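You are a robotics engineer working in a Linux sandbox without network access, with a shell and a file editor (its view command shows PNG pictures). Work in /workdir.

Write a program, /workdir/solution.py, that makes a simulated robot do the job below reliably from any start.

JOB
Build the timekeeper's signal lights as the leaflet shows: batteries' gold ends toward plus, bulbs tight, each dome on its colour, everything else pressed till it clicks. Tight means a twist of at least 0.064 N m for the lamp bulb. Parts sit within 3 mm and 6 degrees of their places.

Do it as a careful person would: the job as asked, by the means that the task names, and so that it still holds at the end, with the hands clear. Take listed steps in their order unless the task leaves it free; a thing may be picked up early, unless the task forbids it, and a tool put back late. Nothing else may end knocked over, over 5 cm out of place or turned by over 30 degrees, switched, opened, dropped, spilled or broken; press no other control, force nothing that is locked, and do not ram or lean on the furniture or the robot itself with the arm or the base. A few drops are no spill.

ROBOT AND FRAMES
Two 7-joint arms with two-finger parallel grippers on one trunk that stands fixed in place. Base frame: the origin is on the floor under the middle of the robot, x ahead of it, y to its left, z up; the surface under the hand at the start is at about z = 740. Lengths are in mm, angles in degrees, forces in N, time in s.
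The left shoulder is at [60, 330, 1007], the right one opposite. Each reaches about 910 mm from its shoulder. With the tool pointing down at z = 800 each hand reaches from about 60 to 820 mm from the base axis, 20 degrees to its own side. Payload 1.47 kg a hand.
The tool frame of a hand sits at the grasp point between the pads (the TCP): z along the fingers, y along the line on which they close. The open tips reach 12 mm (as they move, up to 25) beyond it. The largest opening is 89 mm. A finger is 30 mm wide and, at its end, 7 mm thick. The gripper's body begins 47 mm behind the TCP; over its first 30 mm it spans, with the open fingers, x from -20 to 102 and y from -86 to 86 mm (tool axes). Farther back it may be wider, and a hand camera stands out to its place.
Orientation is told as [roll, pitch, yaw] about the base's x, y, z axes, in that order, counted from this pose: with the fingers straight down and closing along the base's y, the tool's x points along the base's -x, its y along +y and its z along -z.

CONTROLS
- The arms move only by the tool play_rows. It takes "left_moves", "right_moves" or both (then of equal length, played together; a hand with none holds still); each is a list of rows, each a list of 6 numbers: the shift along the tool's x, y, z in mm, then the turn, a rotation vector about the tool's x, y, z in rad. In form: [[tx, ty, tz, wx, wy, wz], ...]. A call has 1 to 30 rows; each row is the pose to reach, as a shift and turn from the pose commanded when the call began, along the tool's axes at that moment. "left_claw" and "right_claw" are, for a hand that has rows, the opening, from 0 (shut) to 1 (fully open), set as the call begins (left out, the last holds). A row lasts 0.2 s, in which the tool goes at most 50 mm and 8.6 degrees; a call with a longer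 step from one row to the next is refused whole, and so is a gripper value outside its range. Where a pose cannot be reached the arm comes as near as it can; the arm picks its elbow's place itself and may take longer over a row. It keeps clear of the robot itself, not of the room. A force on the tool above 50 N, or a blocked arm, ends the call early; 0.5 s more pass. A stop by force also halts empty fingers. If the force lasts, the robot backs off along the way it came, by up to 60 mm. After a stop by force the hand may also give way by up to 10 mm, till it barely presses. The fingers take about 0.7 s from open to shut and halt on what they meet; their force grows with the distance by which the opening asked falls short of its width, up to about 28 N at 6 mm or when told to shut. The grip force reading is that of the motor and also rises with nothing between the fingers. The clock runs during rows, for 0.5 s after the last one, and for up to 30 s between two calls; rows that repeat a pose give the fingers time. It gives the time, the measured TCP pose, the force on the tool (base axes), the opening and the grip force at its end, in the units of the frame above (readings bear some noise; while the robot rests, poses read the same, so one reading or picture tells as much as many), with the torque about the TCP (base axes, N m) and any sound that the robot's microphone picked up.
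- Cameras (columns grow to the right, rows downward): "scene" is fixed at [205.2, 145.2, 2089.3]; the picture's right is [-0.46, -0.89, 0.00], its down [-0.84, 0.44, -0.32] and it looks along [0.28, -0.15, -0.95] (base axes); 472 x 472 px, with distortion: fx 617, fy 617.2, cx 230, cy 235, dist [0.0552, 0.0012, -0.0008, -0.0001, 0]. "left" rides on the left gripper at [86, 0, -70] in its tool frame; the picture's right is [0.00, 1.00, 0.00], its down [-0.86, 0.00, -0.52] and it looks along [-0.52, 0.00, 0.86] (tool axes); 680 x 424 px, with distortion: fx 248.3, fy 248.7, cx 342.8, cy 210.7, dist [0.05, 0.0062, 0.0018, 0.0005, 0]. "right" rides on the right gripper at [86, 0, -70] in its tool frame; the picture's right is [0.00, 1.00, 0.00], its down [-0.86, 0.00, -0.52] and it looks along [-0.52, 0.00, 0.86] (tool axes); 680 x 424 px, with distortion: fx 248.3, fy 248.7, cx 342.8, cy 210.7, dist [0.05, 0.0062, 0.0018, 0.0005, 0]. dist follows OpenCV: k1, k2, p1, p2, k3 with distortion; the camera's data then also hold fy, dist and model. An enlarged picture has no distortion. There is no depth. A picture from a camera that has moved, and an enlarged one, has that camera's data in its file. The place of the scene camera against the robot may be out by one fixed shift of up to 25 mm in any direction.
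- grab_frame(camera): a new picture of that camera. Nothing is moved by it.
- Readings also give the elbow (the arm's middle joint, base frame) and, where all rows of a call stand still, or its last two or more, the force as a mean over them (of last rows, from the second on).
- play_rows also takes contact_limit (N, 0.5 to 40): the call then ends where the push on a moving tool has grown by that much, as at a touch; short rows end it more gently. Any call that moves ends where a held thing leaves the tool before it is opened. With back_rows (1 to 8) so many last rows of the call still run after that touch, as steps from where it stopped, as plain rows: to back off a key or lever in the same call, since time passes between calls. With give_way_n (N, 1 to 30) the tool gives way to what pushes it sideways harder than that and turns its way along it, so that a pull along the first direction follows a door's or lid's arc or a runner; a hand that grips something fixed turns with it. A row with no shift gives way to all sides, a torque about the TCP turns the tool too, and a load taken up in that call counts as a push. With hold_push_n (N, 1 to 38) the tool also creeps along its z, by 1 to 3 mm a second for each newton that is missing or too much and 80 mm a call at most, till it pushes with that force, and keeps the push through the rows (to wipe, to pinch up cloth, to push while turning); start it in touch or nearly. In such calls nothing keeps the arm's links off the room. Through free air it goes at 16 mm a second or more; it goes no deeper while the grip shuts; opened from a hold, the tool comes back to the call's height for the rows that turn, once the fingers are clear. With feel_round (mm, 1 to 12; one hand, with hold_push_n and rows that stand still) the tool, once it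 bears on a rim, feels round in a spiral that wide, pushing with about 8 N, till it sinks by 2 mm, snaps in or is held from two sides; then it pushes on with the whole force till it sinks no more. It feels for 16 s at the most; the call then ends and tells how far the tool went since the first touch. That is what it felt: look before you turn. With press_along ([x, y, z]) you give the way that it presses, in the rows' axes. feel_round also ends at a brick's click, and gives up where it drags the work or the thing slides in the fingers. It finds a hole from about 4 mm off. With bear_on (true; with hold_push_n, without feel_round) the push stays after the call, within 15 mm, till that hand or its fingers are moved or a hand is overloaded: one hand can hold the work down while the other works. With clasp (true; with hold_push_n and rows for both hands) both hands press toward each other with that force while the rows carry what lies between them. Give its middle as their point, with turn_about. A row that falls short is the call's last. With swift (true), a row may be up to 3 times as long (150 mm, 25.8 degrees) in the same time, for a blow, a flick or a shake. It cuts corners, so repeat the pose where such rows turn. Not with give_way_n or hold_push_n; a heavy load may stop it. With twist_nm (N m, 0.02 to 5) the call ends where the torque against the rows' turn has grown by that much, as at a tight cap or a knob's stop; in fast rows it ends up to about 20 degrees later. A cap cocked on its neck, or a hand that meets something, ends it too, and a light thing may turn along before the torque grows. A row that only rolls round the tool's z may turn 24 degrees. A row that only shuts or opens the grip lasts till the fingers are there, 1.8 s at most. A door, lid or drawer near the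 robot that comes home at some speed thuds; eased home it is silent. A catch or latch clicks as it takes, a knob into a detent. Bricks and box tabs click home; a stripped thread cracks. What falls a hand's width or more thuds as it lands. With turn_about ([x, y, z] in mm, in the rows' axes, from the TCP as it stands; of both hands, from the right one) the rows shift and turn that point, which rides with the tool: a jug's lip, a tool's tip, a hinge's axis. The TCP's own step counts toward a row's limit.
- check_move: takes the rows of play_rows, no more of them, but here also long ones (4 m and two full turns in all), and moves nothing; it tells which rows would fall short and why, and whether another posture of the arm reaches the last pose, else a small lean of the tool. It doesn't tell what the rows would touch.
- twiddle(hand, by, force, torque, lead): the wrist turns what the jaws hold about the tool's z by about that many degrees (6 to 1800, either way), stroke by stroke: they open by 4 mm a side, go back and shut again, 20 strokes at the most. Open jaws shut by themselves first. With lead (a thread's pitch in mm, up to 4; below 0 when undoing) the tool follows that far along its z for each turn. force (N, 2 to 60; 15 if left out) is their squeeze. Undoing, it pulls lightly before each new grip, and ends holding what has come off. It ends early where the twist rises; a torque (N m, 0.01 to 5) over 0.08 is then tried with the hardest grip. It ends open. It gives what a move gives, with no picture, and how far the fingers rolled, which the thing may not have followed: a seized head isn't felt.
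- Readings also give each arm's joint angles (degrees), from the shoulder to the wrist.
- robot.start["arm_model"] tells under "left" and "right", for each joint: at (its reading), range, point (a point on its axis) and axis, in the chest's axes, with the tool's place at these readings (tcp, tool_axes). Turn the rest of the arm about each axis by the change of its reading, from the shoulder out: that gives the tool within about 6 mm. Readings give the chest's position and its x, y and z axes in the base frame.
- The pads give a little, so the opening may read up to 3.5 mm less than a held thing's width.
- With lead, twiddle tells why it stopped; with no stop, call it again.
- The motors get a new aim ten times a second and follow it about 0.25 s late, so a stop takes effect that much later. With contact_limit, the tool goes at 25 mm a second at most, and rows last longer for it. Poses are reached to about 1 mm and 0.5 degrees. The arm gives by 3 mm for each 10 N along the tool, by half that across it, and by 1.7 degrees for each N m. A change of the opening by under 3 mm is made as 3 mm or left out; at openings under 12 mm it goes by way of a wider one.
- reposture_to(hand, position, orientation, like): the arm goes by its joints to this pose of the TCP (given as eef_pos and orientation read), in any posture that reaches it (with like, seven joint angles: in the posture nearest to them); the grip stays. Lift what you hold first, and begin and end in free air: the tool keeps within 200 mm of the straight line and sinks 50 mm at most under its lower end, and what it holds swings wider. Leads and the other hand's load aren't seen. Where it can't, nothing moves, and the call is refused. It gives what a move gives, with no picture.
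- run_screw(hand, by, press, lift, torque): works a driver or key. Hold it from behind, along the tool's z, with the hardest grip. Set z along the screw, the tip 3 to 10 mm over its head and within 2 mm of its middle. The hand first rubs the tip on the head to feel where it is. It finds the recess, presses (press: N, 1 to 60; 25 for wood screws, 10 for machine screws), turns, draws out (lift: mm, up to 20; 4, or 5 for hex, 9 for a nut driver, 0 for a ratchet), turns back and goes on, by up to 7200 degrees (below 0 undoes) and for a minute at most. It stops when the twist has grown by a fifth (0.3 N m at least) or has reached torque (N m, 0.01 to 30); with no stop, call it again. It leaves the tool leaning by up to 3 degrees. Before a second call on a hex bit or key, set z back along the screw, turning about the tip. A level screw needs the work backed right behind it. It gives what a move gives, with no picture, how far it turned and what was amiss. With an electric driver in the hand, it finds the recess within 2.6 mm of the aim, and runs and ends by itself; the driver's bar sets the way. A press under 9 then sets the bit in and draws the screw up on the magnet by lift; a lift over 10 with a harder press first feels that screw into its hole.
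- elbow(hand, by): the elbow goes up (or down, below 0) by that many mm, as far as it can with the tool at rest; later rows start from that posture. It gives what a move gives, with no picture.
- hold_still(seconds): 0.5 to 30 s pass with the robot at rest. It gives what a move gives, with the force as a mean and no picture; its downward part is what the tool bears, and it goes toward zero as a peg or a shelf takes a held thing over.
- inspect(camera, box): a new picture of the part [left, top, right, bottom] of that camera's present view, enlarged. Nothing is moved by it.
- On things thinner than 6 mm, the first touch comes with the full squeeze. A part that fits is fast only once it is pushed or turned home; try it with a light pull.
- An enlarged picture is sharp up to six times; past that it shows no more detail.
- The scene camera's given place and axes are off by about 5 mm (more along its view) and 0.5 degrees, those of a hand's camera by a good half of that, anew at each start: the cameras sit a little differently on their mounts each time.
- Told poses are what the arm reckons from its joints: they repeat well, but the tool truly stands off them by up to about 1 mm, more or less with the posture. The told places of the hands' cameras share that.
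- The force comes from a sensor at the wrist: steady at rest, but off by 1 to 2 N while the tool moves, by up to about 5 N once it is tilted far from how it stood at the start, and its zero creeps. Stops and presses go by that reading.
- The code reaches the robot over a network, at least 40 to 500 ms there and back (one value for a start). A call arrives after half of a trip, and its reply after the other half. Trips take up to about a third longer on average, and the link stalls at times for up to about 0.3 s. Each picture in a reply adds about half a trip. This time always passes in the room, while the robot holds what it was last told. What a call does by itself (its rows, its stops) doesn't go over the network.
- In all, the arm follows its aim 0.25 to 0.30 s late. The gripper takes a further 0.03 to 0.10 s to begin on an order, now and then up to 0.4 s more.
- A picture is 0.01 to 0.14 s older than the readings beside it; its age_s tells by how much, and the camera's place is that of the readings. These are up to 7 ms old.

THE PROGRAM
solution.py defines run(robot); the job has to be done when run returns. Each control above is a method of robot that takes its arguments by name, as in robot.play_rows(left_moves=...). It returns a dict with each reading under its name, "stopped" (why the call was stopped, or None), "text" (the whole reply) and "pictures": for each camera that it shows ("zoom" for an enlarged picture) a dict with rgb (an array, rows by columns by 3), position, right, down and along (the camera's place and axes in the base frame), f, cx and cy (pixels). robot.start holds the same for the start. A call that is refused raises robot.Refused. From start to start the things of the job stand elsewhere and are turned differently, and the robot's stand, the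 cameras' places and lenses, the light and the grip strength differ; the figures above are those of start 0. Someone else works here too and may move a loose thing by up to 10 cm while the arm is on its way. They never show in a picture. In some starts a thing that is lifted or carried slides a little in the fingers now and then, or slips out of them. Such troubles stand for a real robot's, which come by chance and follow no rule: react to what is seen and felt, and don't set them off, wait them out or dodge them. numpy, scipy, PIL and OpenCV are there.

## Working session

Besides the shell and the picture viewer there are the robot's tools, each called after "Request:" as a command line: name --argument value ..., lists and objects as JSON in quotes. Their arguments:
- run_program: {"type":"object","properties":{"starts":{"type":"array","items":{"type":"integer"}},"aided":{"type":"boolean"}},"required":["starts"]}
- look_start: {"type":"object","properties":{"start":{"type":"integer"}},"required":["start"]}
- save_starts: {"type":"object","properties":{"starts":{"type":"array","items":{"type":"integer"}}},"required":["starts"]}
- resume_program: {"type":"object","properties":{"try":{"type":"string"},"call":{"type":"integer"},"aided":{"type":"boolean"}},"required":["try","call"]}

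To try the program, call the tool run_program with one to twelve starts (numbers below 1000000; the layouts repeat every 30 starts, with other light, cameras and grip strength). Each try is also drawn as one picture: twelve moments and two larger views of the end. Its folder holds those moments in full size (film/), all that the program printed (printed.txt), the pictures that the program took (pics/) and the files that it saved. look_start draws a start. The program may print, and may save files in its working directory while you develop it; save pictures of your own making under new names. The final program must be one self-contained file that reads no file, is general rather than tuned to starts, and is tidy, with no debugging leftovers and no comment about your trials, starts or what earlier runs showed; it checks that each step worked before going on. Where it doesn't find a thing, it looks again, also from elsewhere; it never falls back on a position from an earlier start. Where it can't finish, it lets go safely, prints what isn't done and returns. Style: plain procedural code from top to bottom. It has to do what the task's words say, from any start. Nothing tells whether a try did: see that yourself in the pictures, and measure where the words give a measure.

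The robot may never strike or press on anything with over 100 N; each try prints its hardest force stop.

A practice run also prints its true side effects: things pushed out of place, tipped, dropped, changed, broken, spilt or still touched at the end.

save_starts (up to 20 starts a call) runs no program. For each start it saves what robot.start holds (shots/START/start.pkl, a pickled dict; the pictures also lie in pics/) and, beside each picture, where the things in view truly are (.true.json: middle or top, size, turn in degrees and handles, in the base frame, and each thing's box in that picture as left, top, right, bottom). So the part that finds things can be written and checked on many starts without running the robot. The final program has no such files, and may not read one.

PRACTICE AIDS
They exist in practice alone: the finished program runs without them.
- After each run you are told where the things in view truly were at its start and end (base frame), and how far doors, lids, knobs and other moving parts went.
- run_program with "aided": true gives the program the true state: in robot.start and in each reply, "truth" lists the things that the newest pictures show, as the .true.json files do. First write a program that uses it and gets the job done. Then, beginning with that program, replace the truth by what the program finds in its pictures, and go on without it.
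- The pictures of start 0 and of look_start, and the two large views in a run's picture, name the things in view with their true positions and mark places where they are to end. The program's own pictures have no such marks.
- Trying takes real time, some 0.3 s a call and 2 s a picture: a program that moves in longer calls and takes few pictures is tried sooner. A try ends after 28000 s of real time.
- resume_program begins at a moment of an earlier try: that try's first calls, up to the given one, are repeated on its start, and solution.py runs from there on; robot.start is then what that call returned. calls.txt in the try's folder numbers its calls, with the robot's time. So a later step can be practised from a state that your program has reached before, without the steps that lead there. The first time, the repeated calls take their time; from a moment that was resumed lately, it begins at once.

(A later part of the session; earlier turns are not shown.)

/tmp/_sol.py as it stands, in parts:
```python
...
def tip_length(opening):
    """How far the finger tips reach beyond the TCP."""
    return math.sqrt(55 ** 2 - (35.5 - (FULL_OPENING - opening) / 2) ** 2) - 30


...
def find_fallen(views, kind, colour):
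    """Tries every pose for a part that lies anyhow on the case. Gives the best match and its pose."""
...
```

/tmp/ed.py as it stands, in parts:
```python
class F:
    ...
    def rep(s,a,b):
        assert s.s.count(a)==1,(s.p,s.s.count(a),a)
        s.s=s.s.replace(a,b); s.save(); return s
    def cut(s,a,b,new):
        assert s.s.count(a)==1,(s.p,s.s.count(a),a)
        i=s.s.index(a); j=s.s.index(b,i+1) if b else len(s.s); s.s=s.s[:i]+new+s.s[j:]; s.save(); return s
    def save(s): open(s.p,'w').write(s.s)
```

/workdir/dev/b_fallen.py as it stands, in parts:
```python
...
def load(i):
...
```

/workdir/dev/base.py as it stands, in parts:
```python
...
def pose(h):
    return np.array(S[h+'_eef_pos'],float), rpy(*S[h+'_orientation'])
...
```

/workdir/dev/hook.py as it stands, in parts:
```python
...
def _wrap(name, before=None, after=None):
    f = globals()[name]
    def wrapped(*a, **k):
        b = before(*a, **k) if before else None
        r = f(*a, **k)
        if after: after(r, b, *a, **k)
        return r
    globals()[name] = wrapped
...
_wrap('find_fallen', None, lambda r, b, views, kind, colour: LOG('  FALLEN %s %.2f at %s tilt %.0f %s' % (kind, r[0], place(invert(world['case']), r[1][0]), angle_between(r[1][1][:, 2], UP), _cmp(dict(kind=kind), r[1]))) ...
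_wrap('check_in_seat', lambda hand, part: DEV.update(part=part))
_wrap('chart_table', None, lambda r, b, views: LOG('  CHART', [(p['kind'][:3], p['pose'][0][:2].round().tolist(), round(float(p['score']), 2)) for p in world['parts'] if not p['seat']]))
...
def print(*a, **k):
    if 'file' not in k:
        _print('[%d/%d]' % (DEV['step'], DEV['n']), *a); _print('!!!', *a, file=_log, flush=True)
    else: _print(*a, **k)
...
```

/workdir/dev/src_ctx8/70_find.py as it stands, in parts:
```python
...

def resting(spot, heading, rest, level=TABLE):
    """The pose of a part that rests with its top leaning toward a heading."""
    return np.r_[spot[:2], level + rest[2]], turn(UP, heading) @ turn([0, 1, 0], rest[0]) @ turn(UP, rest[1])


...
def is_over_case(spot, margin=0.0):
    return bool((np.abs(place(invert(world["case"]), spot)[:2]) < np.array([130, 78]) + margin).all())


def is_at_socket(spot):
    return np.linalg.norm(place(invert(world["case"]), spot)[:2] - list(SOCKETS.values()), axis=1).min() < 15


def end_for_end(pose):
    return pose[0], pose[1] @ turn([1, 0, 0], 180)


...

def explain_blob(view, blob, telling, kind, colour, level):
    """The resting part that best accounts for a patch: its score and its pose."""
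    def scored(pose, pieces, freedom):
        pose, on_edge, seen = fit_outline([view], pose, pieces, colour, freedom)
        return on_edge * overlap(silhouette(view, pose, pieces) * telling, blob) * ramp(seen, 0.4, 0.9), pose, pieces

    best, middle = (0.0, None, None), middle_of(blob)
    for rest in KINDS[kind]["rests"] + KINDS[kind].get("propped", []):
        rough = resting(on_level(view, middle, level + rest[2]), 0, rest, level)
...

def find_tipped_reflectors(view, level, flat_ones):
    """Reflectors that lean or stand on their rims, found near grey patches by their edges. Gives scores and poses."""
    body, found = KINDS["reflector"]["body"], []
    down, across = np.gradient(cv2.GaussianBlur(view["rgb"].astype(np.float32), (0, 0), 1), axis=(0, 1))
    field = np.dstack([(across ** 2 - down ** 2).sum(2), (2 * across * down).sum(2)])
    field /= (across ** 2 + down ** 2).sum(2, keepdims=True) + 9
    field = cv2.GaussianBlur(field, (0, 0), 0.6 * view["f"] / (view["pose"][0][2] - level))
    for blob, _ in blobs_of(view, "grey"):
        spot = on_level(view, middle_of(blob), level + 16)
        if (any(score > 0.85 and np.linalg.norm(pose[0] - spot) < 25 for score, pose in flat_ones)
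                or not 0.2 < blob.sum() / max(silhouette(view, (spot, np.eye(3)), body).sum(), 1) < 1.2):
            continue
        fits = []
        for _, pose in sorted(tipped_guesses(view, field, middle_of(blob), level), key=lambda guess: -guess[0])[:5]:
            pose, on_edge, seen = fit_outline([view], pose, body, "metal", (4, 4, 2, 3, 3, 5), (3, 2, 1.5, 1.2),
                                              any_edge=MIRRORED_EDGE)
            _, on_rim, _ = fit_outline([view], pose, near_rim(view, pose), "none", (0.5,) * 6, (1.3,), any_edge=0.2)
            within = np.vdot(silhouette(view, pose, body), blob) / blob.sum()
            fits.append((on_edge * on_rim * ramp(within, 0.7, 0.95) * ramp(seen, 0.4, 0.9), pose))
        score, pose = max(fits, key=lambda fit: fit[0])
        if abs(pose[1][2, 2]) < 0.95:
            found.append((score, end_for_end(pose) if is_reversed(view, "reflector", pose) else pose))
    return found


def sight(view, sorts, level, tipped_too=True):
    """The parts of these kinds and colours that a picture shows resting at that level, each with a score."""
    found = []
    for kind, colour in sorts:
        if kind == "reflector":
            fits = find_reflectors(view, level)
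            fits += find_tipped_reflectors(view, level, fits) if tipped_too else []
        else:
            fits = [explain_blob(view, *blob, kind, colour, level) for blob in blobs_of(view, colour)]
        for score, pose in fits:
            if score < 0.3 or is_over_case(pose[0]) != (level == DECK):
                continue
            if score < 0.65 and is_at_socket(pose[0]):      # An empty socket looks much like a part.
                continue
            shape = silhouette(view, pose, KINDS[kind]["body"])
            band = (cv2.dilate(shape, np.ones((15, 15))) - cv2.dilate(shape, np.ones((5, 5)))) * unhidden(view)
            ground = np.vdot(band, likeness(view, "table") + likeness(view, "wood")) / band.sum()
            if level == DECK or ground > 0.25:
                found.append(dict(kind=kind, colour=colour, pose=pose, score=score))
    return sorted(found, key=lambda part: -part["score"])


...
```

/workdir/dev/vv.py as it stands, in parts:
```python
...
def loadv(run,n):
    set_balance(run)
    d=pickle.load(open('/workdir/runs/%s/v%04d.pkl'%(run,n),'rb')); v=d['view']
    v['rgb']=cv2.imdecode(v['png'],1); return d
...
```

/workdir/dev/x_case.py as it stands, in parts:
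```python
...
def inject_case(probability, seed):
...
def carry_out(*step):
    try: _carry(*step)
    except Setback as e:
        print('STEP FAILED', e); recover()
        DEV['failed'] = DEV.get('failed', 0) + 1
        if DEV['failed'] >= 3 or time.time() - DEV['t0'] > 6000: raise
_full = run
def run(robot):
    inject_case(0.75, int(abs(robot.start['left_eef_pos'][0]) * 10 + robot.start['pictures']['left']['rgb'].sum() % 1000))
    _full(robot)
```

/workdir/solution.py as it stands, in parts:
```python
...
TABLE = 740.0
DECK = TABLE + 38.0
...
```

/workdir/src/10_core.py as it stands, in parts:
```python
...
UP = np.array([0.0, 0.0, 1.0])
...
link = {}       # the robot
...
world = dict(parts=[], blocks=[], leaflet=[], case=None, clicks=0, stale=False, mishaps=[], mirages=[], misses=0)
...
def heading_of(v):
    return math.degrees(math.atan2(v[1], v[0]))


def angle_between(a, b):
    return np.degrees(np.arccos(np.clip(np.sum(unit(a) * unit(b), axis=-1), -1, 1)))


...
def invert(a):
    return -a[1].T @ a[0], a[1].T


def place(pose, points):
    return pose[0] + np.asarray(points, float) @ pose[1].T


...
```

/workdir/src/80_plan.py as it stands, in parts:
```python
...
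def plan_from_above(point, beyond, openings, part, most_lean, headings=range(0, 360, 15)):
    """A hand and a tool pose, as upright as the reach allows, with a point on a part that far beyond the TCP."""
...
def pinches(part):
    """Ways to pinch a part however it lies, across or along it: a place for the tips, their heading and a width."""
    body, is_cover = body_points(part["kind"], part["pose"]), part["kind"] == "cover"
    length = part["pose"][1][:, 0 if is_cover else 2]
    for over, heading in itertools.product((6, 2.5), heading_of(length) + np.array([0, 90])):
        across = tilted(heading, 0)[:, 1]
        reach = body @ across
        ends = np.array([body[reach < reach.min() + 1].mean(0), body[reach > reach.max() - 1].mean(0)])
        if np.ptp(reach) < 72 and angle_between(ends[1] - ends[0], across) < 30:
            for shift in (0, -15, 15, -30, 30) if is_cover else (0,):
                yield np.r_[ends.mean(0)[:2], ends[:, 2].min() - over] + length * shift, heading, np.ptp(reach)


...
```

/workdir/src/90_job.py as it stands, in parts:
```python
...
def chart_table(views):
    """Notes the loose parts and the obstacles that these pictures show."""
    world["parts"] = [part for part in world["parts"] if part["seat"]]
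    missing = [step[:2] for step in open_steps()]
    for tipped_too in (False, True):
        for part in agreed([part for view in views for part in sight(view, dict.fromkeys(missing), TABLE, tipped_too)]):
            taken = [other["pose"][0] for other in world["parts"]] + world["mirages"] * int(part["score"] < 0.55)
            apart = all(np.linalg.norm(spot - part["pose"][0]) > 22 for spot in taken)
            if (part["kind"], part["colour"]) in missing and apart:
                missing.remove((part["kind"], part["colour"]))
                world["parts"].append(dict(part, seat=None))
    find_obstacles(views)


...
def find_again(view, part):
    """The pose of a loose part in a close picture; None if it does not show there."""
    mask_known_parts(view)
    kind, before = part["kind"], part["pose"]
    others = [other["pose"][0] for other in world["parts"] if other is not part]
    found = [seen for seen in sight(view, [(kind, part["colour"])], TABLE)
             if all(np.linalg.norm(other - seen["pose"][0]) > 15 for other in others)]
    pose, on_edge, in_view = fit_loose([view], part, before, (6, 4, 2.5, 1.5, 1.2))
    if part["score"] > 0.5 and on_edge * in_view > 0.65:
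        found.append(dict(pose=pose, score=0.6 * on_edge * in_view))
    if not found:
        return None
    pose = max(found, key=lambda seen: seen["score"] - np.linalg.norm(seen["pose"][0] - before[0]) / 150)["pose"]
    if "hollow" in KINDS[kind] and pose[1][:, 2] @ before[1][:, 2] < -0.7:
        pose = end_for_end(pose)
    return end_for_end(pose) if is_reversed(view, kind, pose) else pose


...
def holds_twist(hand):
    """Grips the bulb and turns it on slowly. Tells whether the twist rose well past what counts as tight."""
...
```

```bash
cd /workdir; for s in 2005:212:232 2006:40:48 2006:240:250 2007:385:425; do IFS=: read a b c <<< $s; echo == $a; awk -v b=$b -v c=$c '/^  #/{n=substr($1,2)+0} n>=b&&n<=c' runs/036_start$a/log.txt | grep -vE "case ok|fit fit_loose" | sed -E "s/J[-0-9,]+$//; s/\['stopped in row ([0-9]+).*/STOP\1/" | cut -c1-150 | awk '/fit fit_in_hand/{k++; if(k>1) next} !/fit fit_in_hand/{k=0} {print}' | head -50; done; for s in runs/036_*; do echo $s snaps $(grep -cE "heard: [^']*(snap|click)" $s/log.txt) pops $(grep -c "pop" $s/log.txt) tight $(grep -c "holds_twist.*stopped" $s/log.txt); done
```

```text
== 2005
  #212 379s go_to_view/travel repo r [ 366.1 -202.7  853.9] F[0.  0.  0.1] op 54.8   
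  PLAN reflector [ 336.1 -150.8  747.9] cost 16 left to_seat True lean 0/0 [609.9 -51.2 786. ]
  #214 383s close_in/set_opening play l [ 229.7  620.4 1029.8] F[-0.1  0.4  0. ] op 61.2   
  #215 386s park/travel repo r [ 229.2 -619.8 1030.1] F[ 0.2 -0.2 -0.4] op 54.8   
  #216 389s close_in/travel repo l [515.9 327.1 970.5] F[-0.3  0.3  0. ] op 61.2   
  #217 392s close_in/travel repo l [ 335.  -149.6  860.3] F[0.  0.4 0.3] op 61.2   
  #218 393s close_in/travel repo l [ 335.9 -150.9  822.6] F[-0.4  0.5  0.2] op 61.2   
    fit close_in reflector d[0. 0. 0.] rot 0.0 edge 0.00 seen 1.00 
!!! Setback: the reflector is not between the fingers
  #220 396s <module>/recover play l [ 336.5 -150.5  900.3] F[-0.1  0.4  0.1] op 61.2   
  #221 398s go_to_view/travel repo l [ 386.5 -122.1  853.3] F[-0.6  0.3  0.1] op 61.2   
  #223 400s go_to_view/travel repo l [440.7 -90.4 875.9] F[-0.8  0.5  0. ] op 61.2   
  #225 402s go_to_view/travel repo l [ 359.9 -133.   875.7] F[-1.3  0.   0.2] op 61.2   
  PLAN reflector [ 254.9 -193.4  748.2] cost 49 left to_seat True lean 15/15 [609.9 -51.2 786. ]
  #227 405s close_in/travel repo l [ 260.6 -189.5  860.3] F[0.2 0.4 0.3] op 61.2   
  #228 406s close_in/travel repo l [ 259.6 -188.8  822.7] F[-0.5  0.6  0.2] op 61.2   
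    fit close_in reflector d[-0.1  0.2 -0.1] rot 0.0 edge 0.97 seen 1.00 
  #230 408s bring/take play l [ 260.  -188.3  813.2] F[-0.4  0.2  0.2] op 55.2   
  #231 410s bring/take play l [ 260.2 -188.5  773.2] F[-0.1  0.5  0.2] op 55.2 {'contact_limit': 6}  
  #232 412s bring/take play l [ 260.2 -188.4  773.2] F[-0.2  0.5  0.3] op 40.0   
== 2006
  #41 118s bring/take play l [419.6 168.6 809.6] F[-0.4  0.1 -0.1] op 40.0   
  #42 122s bring/take play l [419.4 169.1 769.2] F[-0.3 -0.1 -0.1] op 40.0 {'contact_limit': 6}  
  #43 124s bring/take play l [419.6 169.1 769.3] F[-0.4 -0.1 -0.1] op 25.5   
  #44 126s bring/take play l [419.6 168.6 815.1] F[-0.7 -0.1 -0.2] op 0.0  STOP5
!!! Setback: the battery has slipped out
  #45 128s <module>/recover play l [419.8 168.6 900.3] F[-0.3  0.3 -0.4] op 0.0   
  #46 131s park/travel repo l [ 229.5  620.4 1030.5] F[-0.1 -0.4 -0.2] op 0.0   
  #47 135s survey/travel repo r [ 356.4 -230.  1069.2] F[ 0.1  0.  -0.1] op 88.8   
== 2006
  #240 535s close_in/travel repo r [ 403.6 -307.7  860.2] F[0.1 0.3 0.4] op 60.7   
  #241 540s close_in/travel repo r [ 403.1 -367.3  860. ] F[-0.3  0.5  0.6] op 60.7   
  #242 542s close_in/travel repo r [ 403.  -367.9  822. ] F[-0.5  0.4  0.4] op 60.7   
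    fit close_in reflector d[-0.1 -0.  -0. ] rot 0.0 edge 0.83 seen 1.00 
  #244 544s bring/take play r [ 401.9 -368.1  811.6] F[-0.5  0.4  0.5] op 54.8   
  #245 547s bring/take play r [ 402.9 -368.2  772.3] F[-0.6  0.4  0.4] op 54.8 {'contact_limit': 6}  
  #246 550s bring/take play r [ 402.8 -368.2  772.3] F[-0.5  0.4  0.3] op 0.0   
!!! Setback: the fingers did not close on the reflector
  #247 553s <module>/recover play r [ 402.4 -368.   900.1] F[-0.3  0.1  0.5] op 0.0   
  #248 558s go_to_view/travel repo r [ 402.8 -309.3  853.8] F[-0.2  0.2  0.5] op 0.0   
  #250 561s go_to_view/travel repo r [ 395.4 -379.7  923. ] F[-0.3  0.4  0.5] op 0.0   
== 2007
  #385 811s bring/take play r [406.9  51.5 772.4] F[-0.2  0.3 -0.2] op 54.0   
  #386 814s bring/take play r [406.8  51.2 823. ] F[-0.2  0.4 -0.6] op 52.5   
  #387 815s travel_above/travel repo r [406.5  51.5 999.8] F[-0.4  0.5 -1.2] op 52.5   
  #388 816s travel_above/travel repo r [464.6  83.4 927.6] F[ 0.3  0.  -0.6] op 52.5   
  #389 818s travel_above/travel repo r [ 592.9   96.4 1000.8] F[ 0.9 -0.9 -0.2] op 51.1   
  #390 819s travel_above/travel repo r [610.1 111.3 937. ] F[ 0.1  0.  -0.6] op 51.1   
  #391 820s travel_above/travel play r [610.6 110.3 935.9] F[ 0.6 -0.4  0. ] op 51.1   
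  #393 821s go_to_view/travel repo r [609.7  28.1 934.4] F[ 0.3 -0.2 -0.5] op 51.1   
  #395 823s make_sure_of_case/travel repo r [610.5 110.9 935.3] F[ 0.7 -0.4 -0.3] op 51.1   
    fit fit_in_hand dome d[-0.2 -0.8  0.2] rot 0.0 edge 0.21 seen 1.00 
!!! Setback: the dome does not show clearly in the hand
  #397 824s <module>/recover play r [610.4 110.9 945.3] F[ 0.5 -0.2  0.2] op 51.1   
  #398 827s put_aside/travel repo r [323.8 -36.6 860.1] F[ 0.7 -0.2 -0.7] op 51.1   
  #399 828s put_aside/travel repo r [323.5 -35.9 823.1] F[ 0.4  0.3 -0.4] op 51.1   
  #400 832s put_aside/set_down play r [323.5 -36.3 790.4] F[ 0.1 -0.3 -0.1] op 51.1 {'contact_limit': 4} STOP16
  #401 834s set_down/let_go play r [323.6 -36.2 790.4] F[ 0.2  0.  -0.3] op 68.1   
  #402 835s set_down/let_go play r [323.7 -36.2 835.9] F[ 0.3 -0.1 -0.4] op 68.1   
  #403 836s go_to_view/travel repo r [323.8 -36.3 860.4] F[ 0.1 -0.2 -0.3] op 68.1   
  #404 840s go_to_view/travel repo r [370.7 -69.2 879.3] F[ 0.6 -0.3  0. ] op 68.1   
  #406 841s go_to_view/travel repo r [326.2 -95.8 872.8] F[ 0.6 -0.3  0.1] op 68.1   
  PLAN dome [276.  -66.5 766.9] cost 92 left to_seat False lean 0/0 [450.  410.  766.8]
  #408 854s close_in/set_opening play l [ 230.   620.2 1029.9] F[ 0.2 -0.1 -0.1] op 74.4   
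  #409 857s park/travel repo r [ 229.5 -620.1 1030.1] F[ 0.5 -0.1  0. ] op 68.1   
  #410 860s close_in/travel repo l [469.6 322.4 938.1] F[0.4 0.1 0.4] op 74.4   
  #411 863s close_in/travel repo l [276.3 -66.1 826.8] F[0.3 0.1 0.4] op 74.4   
    fit close_in dome d[ 0.9  0.4 -0.2] rot 0.1 edge 0.93 seen 1.00 
  #413 865s bring/take play l [277.1 -66.2 817.7] F[0.2 0.  0. ] op 68.5   
  #414 868s bring/take play l [277.2 -66.6 777.6] F[0.4 0.2 0.1] op 68.5 {'contact_limit': 6}  
  #415 870s bring/take play l [277.6 -67.1 777.9] F[0.3 0.4 2.9] op 53.6   
  #416 871s bring/take play l [276.5 -66.4 827.1] F[ 0.4 -0.1  0.1] op 53.6   
  #417 872s lay_down/travel repo l [276.6 -67.1 900.2] F[ 0.1 -0.2 -0.1] op 53.6   
  #418 875s lay_down/travel repo l [449.7 411.6 900. ] F[-0.3 -0.1  0.7] op 51.1  ['heard: thud'] 
!!!   [418] travel ['heard: thud']
  #419 875s lay_down/travel repo l [450.1 410.5 900. ] F[0.2 0.  0. ] op 0.0  ['stopped (left hand): the held thing left the tool; the commanded pose 
!!! Setback: the arm stopped on its way: stopped (left hand): the held thing left the tool; the commanded pose is now the measured one
  #420 876s <module>/recover play l [450.1 410.2 910.5] F[0.3 0.  0.3] op 0.0   
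  #421 877s park/travel repo l [ 450.2  409.8 1000.1] F[-0.1  0.5  0.2] op 0.0   
  #422 880s park/travel repo l [ 230.6  620.2 1029.8] F[0.1 0.1 0. ] op 0.0   
  #423 882s survey/travel repo r [ 356.6 -229.6 1069.5] F[0.4 0.  0.5] op 68.1   
  #425 884s survey/travel repo r [ 526.8 -229.9 1068.9] F[ 0.5  0.  -0.1] op 68.1   
runs/036_start2000 snaps 7 pops 0 tight 3
runs/036_start2001 snaps 7 pops 0 tight 3
runs/036_start2002 snaps 7 pops 0 tight 3
runs/036_start2003 snaps 7 pops 0 tight 3
runs/036_start2004 snaps 7 pops 0 tight 3
runs/036_start2005 snaps 7 pops 0 tight 3
runs/036_start2006 snaps 7 pops 0 tight 3
runs/036_start2007 snaps 7 pops 0 tight 3
runs/036_start2008 snaps 7 pops 0 tight 3
runs/036_start2009 snaps 7 pops 0 tight 3
```

View /workdir/runs/036_start2002/film.png

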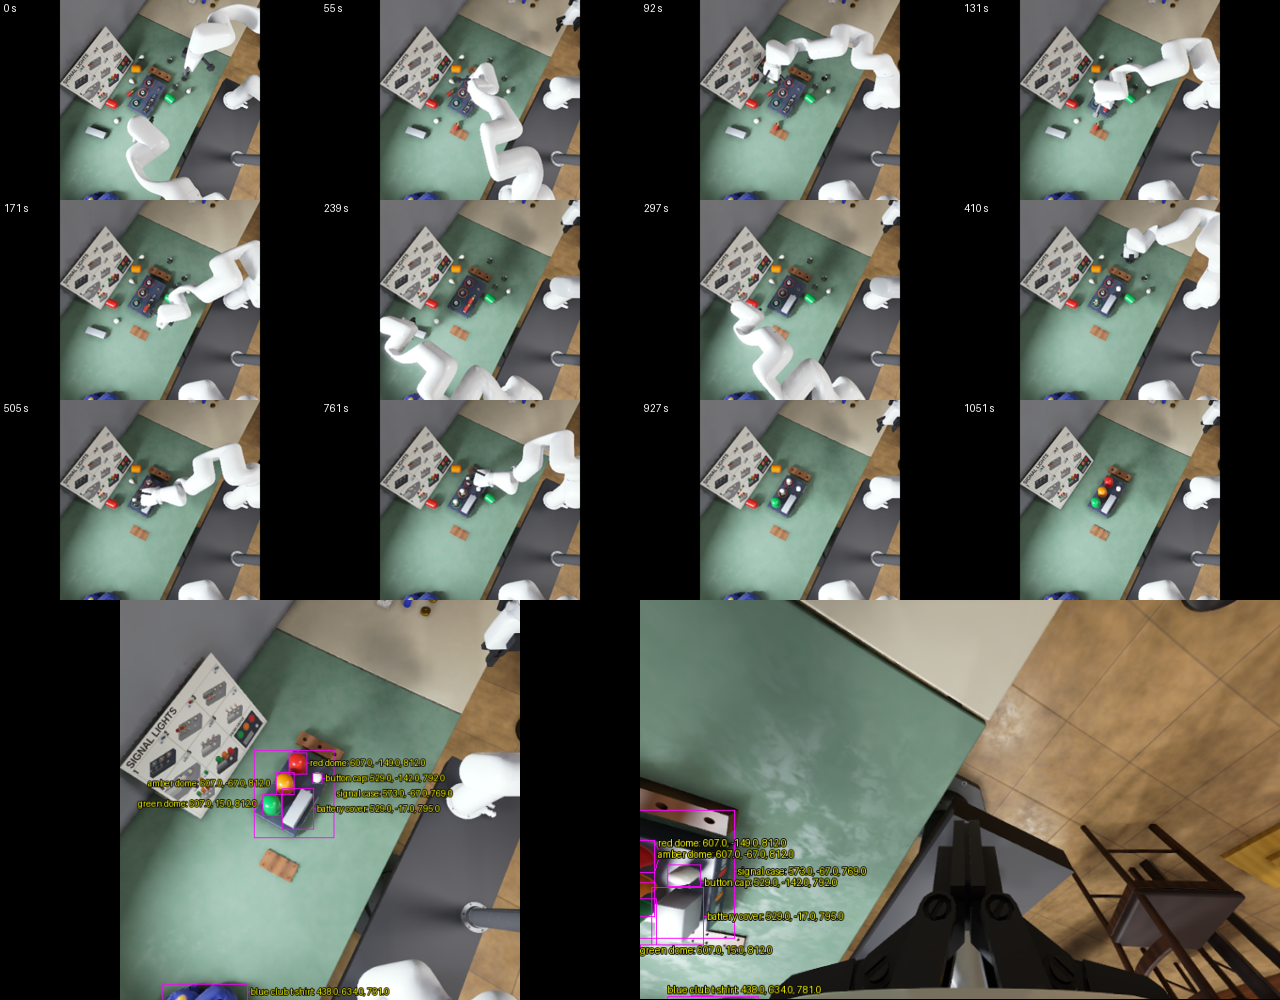

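```bash
cd /workdir; awk '/^  #/{n=substr($1,2)+0} n>=372&&n<=386' runs/036_start2007/log.txt | grep -vE "case ok|fit fit_loose" | cut -c1-190; ls runs/036_start2007/v03[789]* runs/036_start2007/v04[01]* | tr '\n' ' '; awk '/^  #/{n=substr($1,2)+0} n>=395&&n<=396' runs/036_start2007/log.txt | cut -c1-150
```

```text
  #372 787s <module>/screw_tight play l [606.5 -48.8 873.5] F[-0.1  0.4  0.1] op 42.5   J32,44,4,67,-2,67,-5
STEP 10 dome green call 372 real 959
  #373 788s go_to_view/travel repo l [598.9 -43.  900. ] F[ 0.1  0.3 -0.4] op 42.5   J31,41,4,69,-2,69,-5
  #374 791s go_to_view/travel repo l [441.9  95.4 899.5] F[0.2 0.1 0.3] op 42.5   J19,2,4,126,23,55,-110
  #375 792s go_to_view/travel repo l [442.5  95.3 872.7] F[-0.2  0.1  0.2] op 42.5   J19,5,4,128,24,51,-112
  PLAN dome [411.5  43.7 767.1] cost 47 right to_seat True lean 60/30 [607.7 115.  811.5]
  #377 795s close_in/set_opening play r [ 229.9 -619.9 1030.2] F[ 0.5 -0.1  0. ] op 74.0   J-60,-28,0,133,0,74,0
  #378 798s park/travel repo l [ 229.4  620.4 1029.7] F[0.1 0.3 0.2] op 42.5   J-60,-28,0,133,0,74,0
  #379 801s close_in/travel repo r [ 490.  -388.   961.2] F[ 0.2 -0.2 -0.2] op 74.0   J6,9,-5,106,-16,85,69
  #380 804s close_in/travel repo r [408.5  51.1 860.1] F[-0.3  0.5 -0.4] op 74.0   J76,47,-14,79,-33,96,137
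  #381 805s close_in/travel repo r [408.5  51.7 821.9] F[-0.2  0.5 -0.3] op 74.0   J75,51,-13,78,-33,93,139
    fit close_in dome d[-0.3 -0.2  0. ] rot 0.1 edge 0.99 seen 1.00 
  #383 807s bring/take play r [407.1  51.8 812. ] F[-0.3  0.5 -0.3] op 68.1   J75,52,-13,79,-33,92,139
  #384 810s bring/take play r [407.   51.5 772.3] F[-0.2  0.4 -0.2] op 68.1 {'contact_limit': 6}  J75,56,-13,78,-32,89,141
  #385 811s bring/take play r [406.9  51.5 772.4] F[-0.2  0.3 -0.2] op 54.0   J75,56,-13,78,-32,89,141
  #386 814s bring/take play r [406.8  51.2 823. ] F[-0.2  0.4 -0.6] op 52.5   J76,50,-13,79,-33,92,139
runs/036_start2007/v0376.pkl runs/036_start2007/v0382.pkl runs/036_start2007/v0392.pkl runs/036_start2007/v0394.pkl runs/036_start2007/v0396.pkl runs/036_start2007/v0405.pkl runs/036_start2007/v0407.pkl runs/036_start2007/v0412.pkl   #395 823s make_sure_of_case/travel repo r [610.5 110.9 935.3] F[ 0.7 -0.4 -0.3] op 51.1   J25,55,10,44,21,81,87
    fit fit_in_hand dome d[-0.2 -0.8  0.2] rot 0.0 edge 0.21 seen 1.00 
    fit fit_in_hand dome d[-0.3 -0.4  0.1] rot 0.1 edge 0.22 seen 1.00 
    fit fit_in_hand dome d[-0.3 -0.  -0.4] rot 0.1 edge 0.17 seen 1.00 
    fit fit_in_hand dome d[-0.4 -0.7  0. ] rot 0.0 edge 0.22 seen 1.00 
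    fit fit_in_hand dome d[ 0.  -0.9  0. ] rot 0.1 edge 0.19 seen 1.00 
    fit fit_in_hand dome d[ 0.1 -0.5  0.8] rot 0.4 edge 0.16 seen 1.00 
    fit fit_in_hand dome d[-0.1 -0.6  1. ] rot 0.4 edge 0.19 seen 1.00 
    fit fit_in_hand dome d[-0.8 -0.1  1.4] rot 0.3 edge 0.23 seen 1.00 
    fit fit_in_hand dome d[0.5 0.5 1.2] rot 0.4 edge 0.20 seen 1.00 
    fit fit_in_hand dome d[-0.9 -0.2 -0.3] rot 0.7 edge 0.20 seen 1.00 
    fit fit_in_hand dome d[ 0.1 -0.4  0.5] rot 0.1 edge 0.19 seen 1.00 
!!! Setback: the dome does not show clearly in the hand
```

```bash
cd /workdir; python3 dev/vv.py 036 3 2007:382 2007:392 2007:394 2007:396 2007:405 2007:412; grep -h "bring/take" runs/03[26]_*/log.txt | awk '{for(i=1;i<=NF;i++) if($i=="op") print $(i+1)}' | awk '$1>49 && $1<54.6' | sort -n | uniq -c | tr '\n' ';'
```

```text
      1 52.5;      2 52.7;      2 52.8;      4 53.2;      2 53.3;      2 53.5;     56 53.6;      2 53.7;     22 53.9;     41 54.0;      6 54.1;
```

View /tmp/m.png

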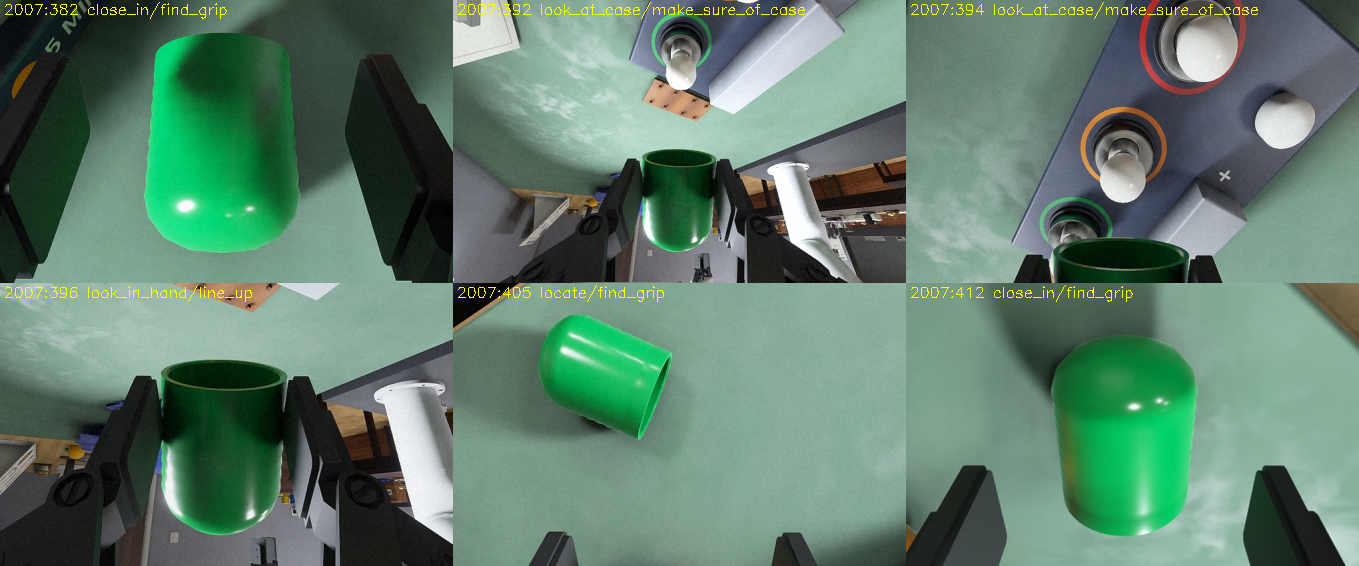

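```bash
cd /workdir; cp -r src dev/src_ctx8b; python3 - <<'EOF'
exec(open('/workdir/dev/ed.py').read())
import re
f=F('src/70_find.py')
f.rep('def resting(spot, heading, rest, level=TABLE):','def resting(spot, heading, rest):')
f.cut('def is_at_socket','def end_for_end','')
f.rep('''            if score < 0.3 or is_over_case(pose[0]) != (level == DECK):
                continue
            if score < 0.65 and is_at_socket(pose[0]):      # An empty socket looks much like a part.
                continue
''','''            if score < 0.3 or is_over_case(pose[0]):
                continue
''')
f.rep('if level == DECK or ground > 0.25:','if ground > 0.25:')
f.rep('resting at that level, each','resting on the table, each')
s=f.s
s=s.replace(', level)',')').replace(', level, ',', ')
s=re.sub(r'(?<![_\w])level(?= [-+])|(?<=- )level','TABLE',s)
f.s=s; f.save()
f=F('src/90_job.py')
f.rep('dict.fromkeys(missing), TABLE, tipped_too','dict.fromkeys(missing), tipped_too')
f.rep('[(kind, part["colour"])], TABLE)','[(kind, part["colour"])])')
f=F('dev/x_case.py')
f.rep("DEV['failed'] >= 3","DEV['failed'] >= 1")
f.rep("inject_case(0.75","inject_case(0.6")
f=F('dev/hook.py')
f.rep("_wrap('check_in_seat'","_wrap('pluck', None, lambda r, b, part: print('pluck', part['kind'], r))\n_wrap('drag_clear', lambda part: print('drag', part['kind']))\n_wrap('check_in_seat'")
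EOF
grep -n "level" src/70_find.py | grep -v on_level; diff dev/src_ctx8b/70_find.py src/70_find.py | grep '^>' | cut -c1-130; dev/build.sh; python3 -m pyflakes solution.py 2>/dev/null | head; grep -n "sight(\|chart_table(" dev/b_*.py
```

```text
> def resting(spot, heading, rest):
>     return np.r_[spot[:2], TABLE + rest[2]], turn(UP, heading) @ turn([0, 1, 0], rest[0]) @ turn(UP, rest[1])
> def explain_blob(view, blob, telling, kind, colour):
>         rough = resting(on_level(view, middle, TABLE + rest[2]), 0, rest)
>             if not 0.4 < silhouette(view, resting(spot, 0, rest), pieces).sum() / blob.sum() < 2.2:
>                 p, R = resting(spot, heading, rest)
> def find_reflectors(view):
>     tones, height = view["tones"], TABLE + 16
>         upright = resting(CHART[tuple(cell)], 0, (0, 0, 8))
> def tipped_guesses(view, field, middle):
>     per_mm = view["f"] / (view["pose"][0][2] - TABLE - 20)
>             pose = resting(on_level(view, middle, TABLE + rest[2]), heading, rest)
> def find_tipped_reflectors(view, flat_ones):
>     field = cv2.GaussianBlur(field, (0, 0), 0.6 * view["f"] / (view["pose"][0][2] - TABLE))
>         spot = on_level(view, middle_of(blob), TABLE + 16)
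>         for _, pose in sorted(tipped_guesses(view, field, middle_of(blob)), key=lambda guess: -guess[0])[:5]:
> def sight(view, sorts, tipped_too=True):
>     """The parts of these kinds and colours that a picture shows resting on the table, each with a score."""
>             fits = find_reflectors(view)
>             fits += find_tipped_reflectors(view, fits) if tipped_too else []
>             fits = [explain_blob(view, *blob, kind, colour) for blob in blobs_of(view, colour)]
>             if score < 0.3 or is_over_case(pose[0]):
>             if ground > 0.25:
dev/b_chart.py:23:    chart_table(views,STEPS[D[0]['step']][:2] if ns[0]>30 else ()); T={}
```

```bash
cd /workdir; cat > /tmp/t2.py <<'EOF'
__name__='x'
exec(open('/workdir/dev/vv.py').read())
import re
for run,step in (('035_start42',2),('035_start45',2),('035_start41',2),('035_start43',9)):
    st=pickle.load(open('/workdir/runs/%s/state%d.pkl'%(run,step),'rb'))
    for k in ('world','held','aim','arm','mount','reading','balance'): globals()[k].update(st[k])
    link.update(working='left'); seen=set()
    for f in sorted(glob.glob('/workdir/runs/%s/v*.pkl'%run)):
        d=pickle.load(open(f,'rb'))
        if d['step']!=step or d['who']!='locate_on_case': continue
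        part=d['part']; key=tuple(part['pose'][0].round())
        if key in seen or abs(part['pose'][0][2]-818)<0.01: continue
        seen.add(key); world.update(parts=d['parts'],case=d['case'])
        ok=[]
        n=0
        for point,heading,width in pinches(part):
            n+=1
            try: hand,pose=plan_from_above(point,tip_length(width),(width+9,),part,20,(heading,heading+180)); ok.append('#%d w%.0f z%.0f lean%.0f'%(n,width,point[2],angle_between(pose[1][:,2],-UP)))
            except Setback: pass
        print(run,place(invert(world['case']),part['pose'][0]).round(),'tilt %.0f'%angle_between(part['pose'][1][:,2],UP),n,ok[:3])
        if len(seen)>4: break
EOF
python3 /tmp/t2.py
```

```text
035_start42 [-44. -25. 803.] tilt 155 10 []
035_start42 [-44. -27. 803.] tilt 153 10 []
035_start42 [-44. -27. 802.] tilt 155 10 []
035_start42 [-46. -27. 803.] tilt 78 0 []
035_start42 [-42. -36. 797.] tilt 177 0 []
035_start45 [  9. -43. 804.] tilt 130 10 ['#1 w51 z792 lean0', '#2 w51 z792 lean0', '#3 w51 z793 lean0']
035_start45 [  7. -37. 805.] tilt 133 10 ['#1 w52 z795 lean0', '#2 w52 z795 lean0', '#3 w52 z796 lean0']
035_start45 [ -3.  23. 803.] tilt 138 10 ['#1 w52 z796 lean0', '#2 w52 z796 lean0', '#3 w52 z796 lean0']
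035_start45 [ 10. -30. 804.] tilt 137 10 ['#1 w52 z796 lean0', '#2 w52 z796 lean0', '#3 w52 z796 lean0']
035_start45 [ -4.  23. 806.] tilt 136 10 ['#1 w52 z798 lean0', '#2 w52 z798 lean0', '#3 w52 z798 lean0']
035_start41 [ 43. -47. 805.] tilt 136 10 ['#1 w52 z797 lean0', '#2 w52 z797 lean0', '#3 w52 z797 lean0']
035_start41 [ 48. -39. 804.] tilt 137 10 ['#1 w52 z796 lean0', '#2 w52 z796 lean0', '#3 w52 z797 lean0']
035_start41 [ 48. -39. 805.] tilt 138 10 ['#1 w52 z798 lean0', '#2 w52 z797 lean0', '#3 w52 z798 lean0']
035_start41 [ 49. -39. 804.] tilt 142 10 ['#1 w52 z797 lean0', '#2 w52 z797 lean0', '#3 w52 z798 lean0']
035_start41 [ 49. -38. 804.] tilt 139 10 ['#1 w52 z797 lean0', '#2 w52 z797 lean0', '#3 w52 z798 lean0']
035_start43 [ 61.   8. 792.] tilt 65 4 ['#3 w28 z795 lean16']
035_start43 [ 46.   0. 792.] tilt 74 4 ['#1 w28 z789 lean0', '#3 w28 z792 lean0']
035_start43 [ 74. -10. 791.] tilt 82 4 ['#2 w50 z783 lean4', '#4 w50 z786 lean4']
```

```bash
cd /workdir; python3 - <<'EOF'
exec(open('/workdir/dev/ed.py').read())
F('src/80_plan.py').rep('reach.min() + 1].mean(0), body[reach > reach.max() - 1]','reach.min() + 6].mean(0), body[reach > reach.max() - 6]')
EOF
cat > /tmp/t2.py <<'EOF'
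__name__='x'
exec(open('/workdir/dev/vv.py').read())
def one(a):
    run,step,k=a
    st=pickle.load(open('/workdir/runs/%s/state%d.pkl'%(run,step),'rb'))
    for key in ('world','held','aim','arm','mount','reading','balance'): globals()[key].update(st[key])
    link.update(working='left')
    ns=[d['n'] for d in (pickle.load(open(f,'rb')) for f in sorted(glob.glob('/workdir/runs/%s/v*.pkl'%run))) if d['step']==step and d['who']=='locate_on_case'][3*k:3*k+3]
    ds=[loadv(run,n) for n in ns]; d=ds[-1]; part=d['part']; world.update(parts=d['parts'],case=d['case'])
    m,part['pose']=find_fallen([e['view'] for e in ds],part['kind'],part['colour'])
    ok=[]; n=0
    for point,heading,width in pinches(part):
        n+=1
        try: hand,pose=plan_from_above(point,tip_length(width),(width+9,),part,20,(heading,heading+180)); ok.append('#%d w%.0f z%.0f lean%.0f'%(n,width,point[2],angle_between(pose[1][:,2],-UP)))
        except Setback: pass
    return run,place(invert(world['case']),part['pose'][0]).round(),'tilt %.0f'%angle_between(part['pose'][1][:,2],UP),n,ok[:3]
import multiprocessing as mp
sys.modules['x']=sys.modules['__main__']
with mp.get_context('fork').Pool(2) as P:
    for r in P.imap(one,[('035_start42',2,0),('035_start42',2,4),('035_start45',2,0),('035_start45',2,5),('035_start41',2,0),('035_start43',9,0),('035_start43',9,1),('035_start43',9,2)]): print(r)
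EOF
OMP_NUM_THREADS=1 python3 /tmp/t2.py
```

```text
('035_start42', array([-44.,   3., 803.]), 'tilt 155', 10, [])
('035_start42', array([-42.,  -8., 797.]), 'tilt 177', 10, [])
('035_start45', array([  9., -16., 804.]), 'tilt 127', 10, ['#4 w51 z792 lean0', '#9 w51 z795 lean0'])
('035_start45', array([  4.,  -4., 800.]), 'tilt 157', 10, ['#4 w50 z787 lean0', '#9 w50 z790 lean0'])
('035_start41', array([ 51., -21., 805.]), 'tilt 137', 10, ['#1 w52 z797 lean0', '#2 w52 z797 lean0', '#3 w52 z797 lean0'])
('035_start43', array([ 78., -17., 791.]), 'tilt 73', 4, ['#4 w50 z782 lean0'])
('035_start43', array([ 73.,  -8., 790.]), 'tilt 77', 4, ['#4 w50 z782 lean4'])
('035_start43', array([ 46., -10., 791.]), 'tilt 82', 4, [])
```

```bash
cd /workdir; python3 - <<'EOF'
exec(open('/workdir/dev/ed.py').read())
f=F('src/80_plan.py')
f.rep('''    for over, heading in itertools.product((6, 2.5), heading_of(length) + np.array([0, 90])):
''','''    overs, shifts = ((6, 2.5, -10), (0, -15, 15, -30, 30, -45, 45)) if is_cover else ((6, 2.5), (0,))
    for over, shift, heading in itertools.product(overs, shifts, heading_of(length) + np.array([0, 90])):
''')
f.rep('''            for shift in (0, -15, 15, -30, 30) if is_cover else (0,):
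                yield''','''            yield''')
EOF
sed -i "s/for r in P.imap(one,.*/for r in P.imap(one,[('035_start42',2,0),('035_start42',2,4)]): print(r)/" /tmp/t2.py; OMP_NUM_THREADS=1 python3 /tmp/t2.py; dev/build.sh dev/hook.py dev/x_case.py
```

```text
('035_start42', array([-44.,   3., 803.]), 'tilt 155', 21, ['#15 w51 z807 lean0', '#16 w51 z807 lean0', '#17 w51 z807 lean0'])
('035_start42', array([-42.,  -8., 797.]), 'tilt 177', 21, ['#15 w42 z806 lean0', '#16 w42 z807 lean0', '#18 w42 z807 lean0'])
```

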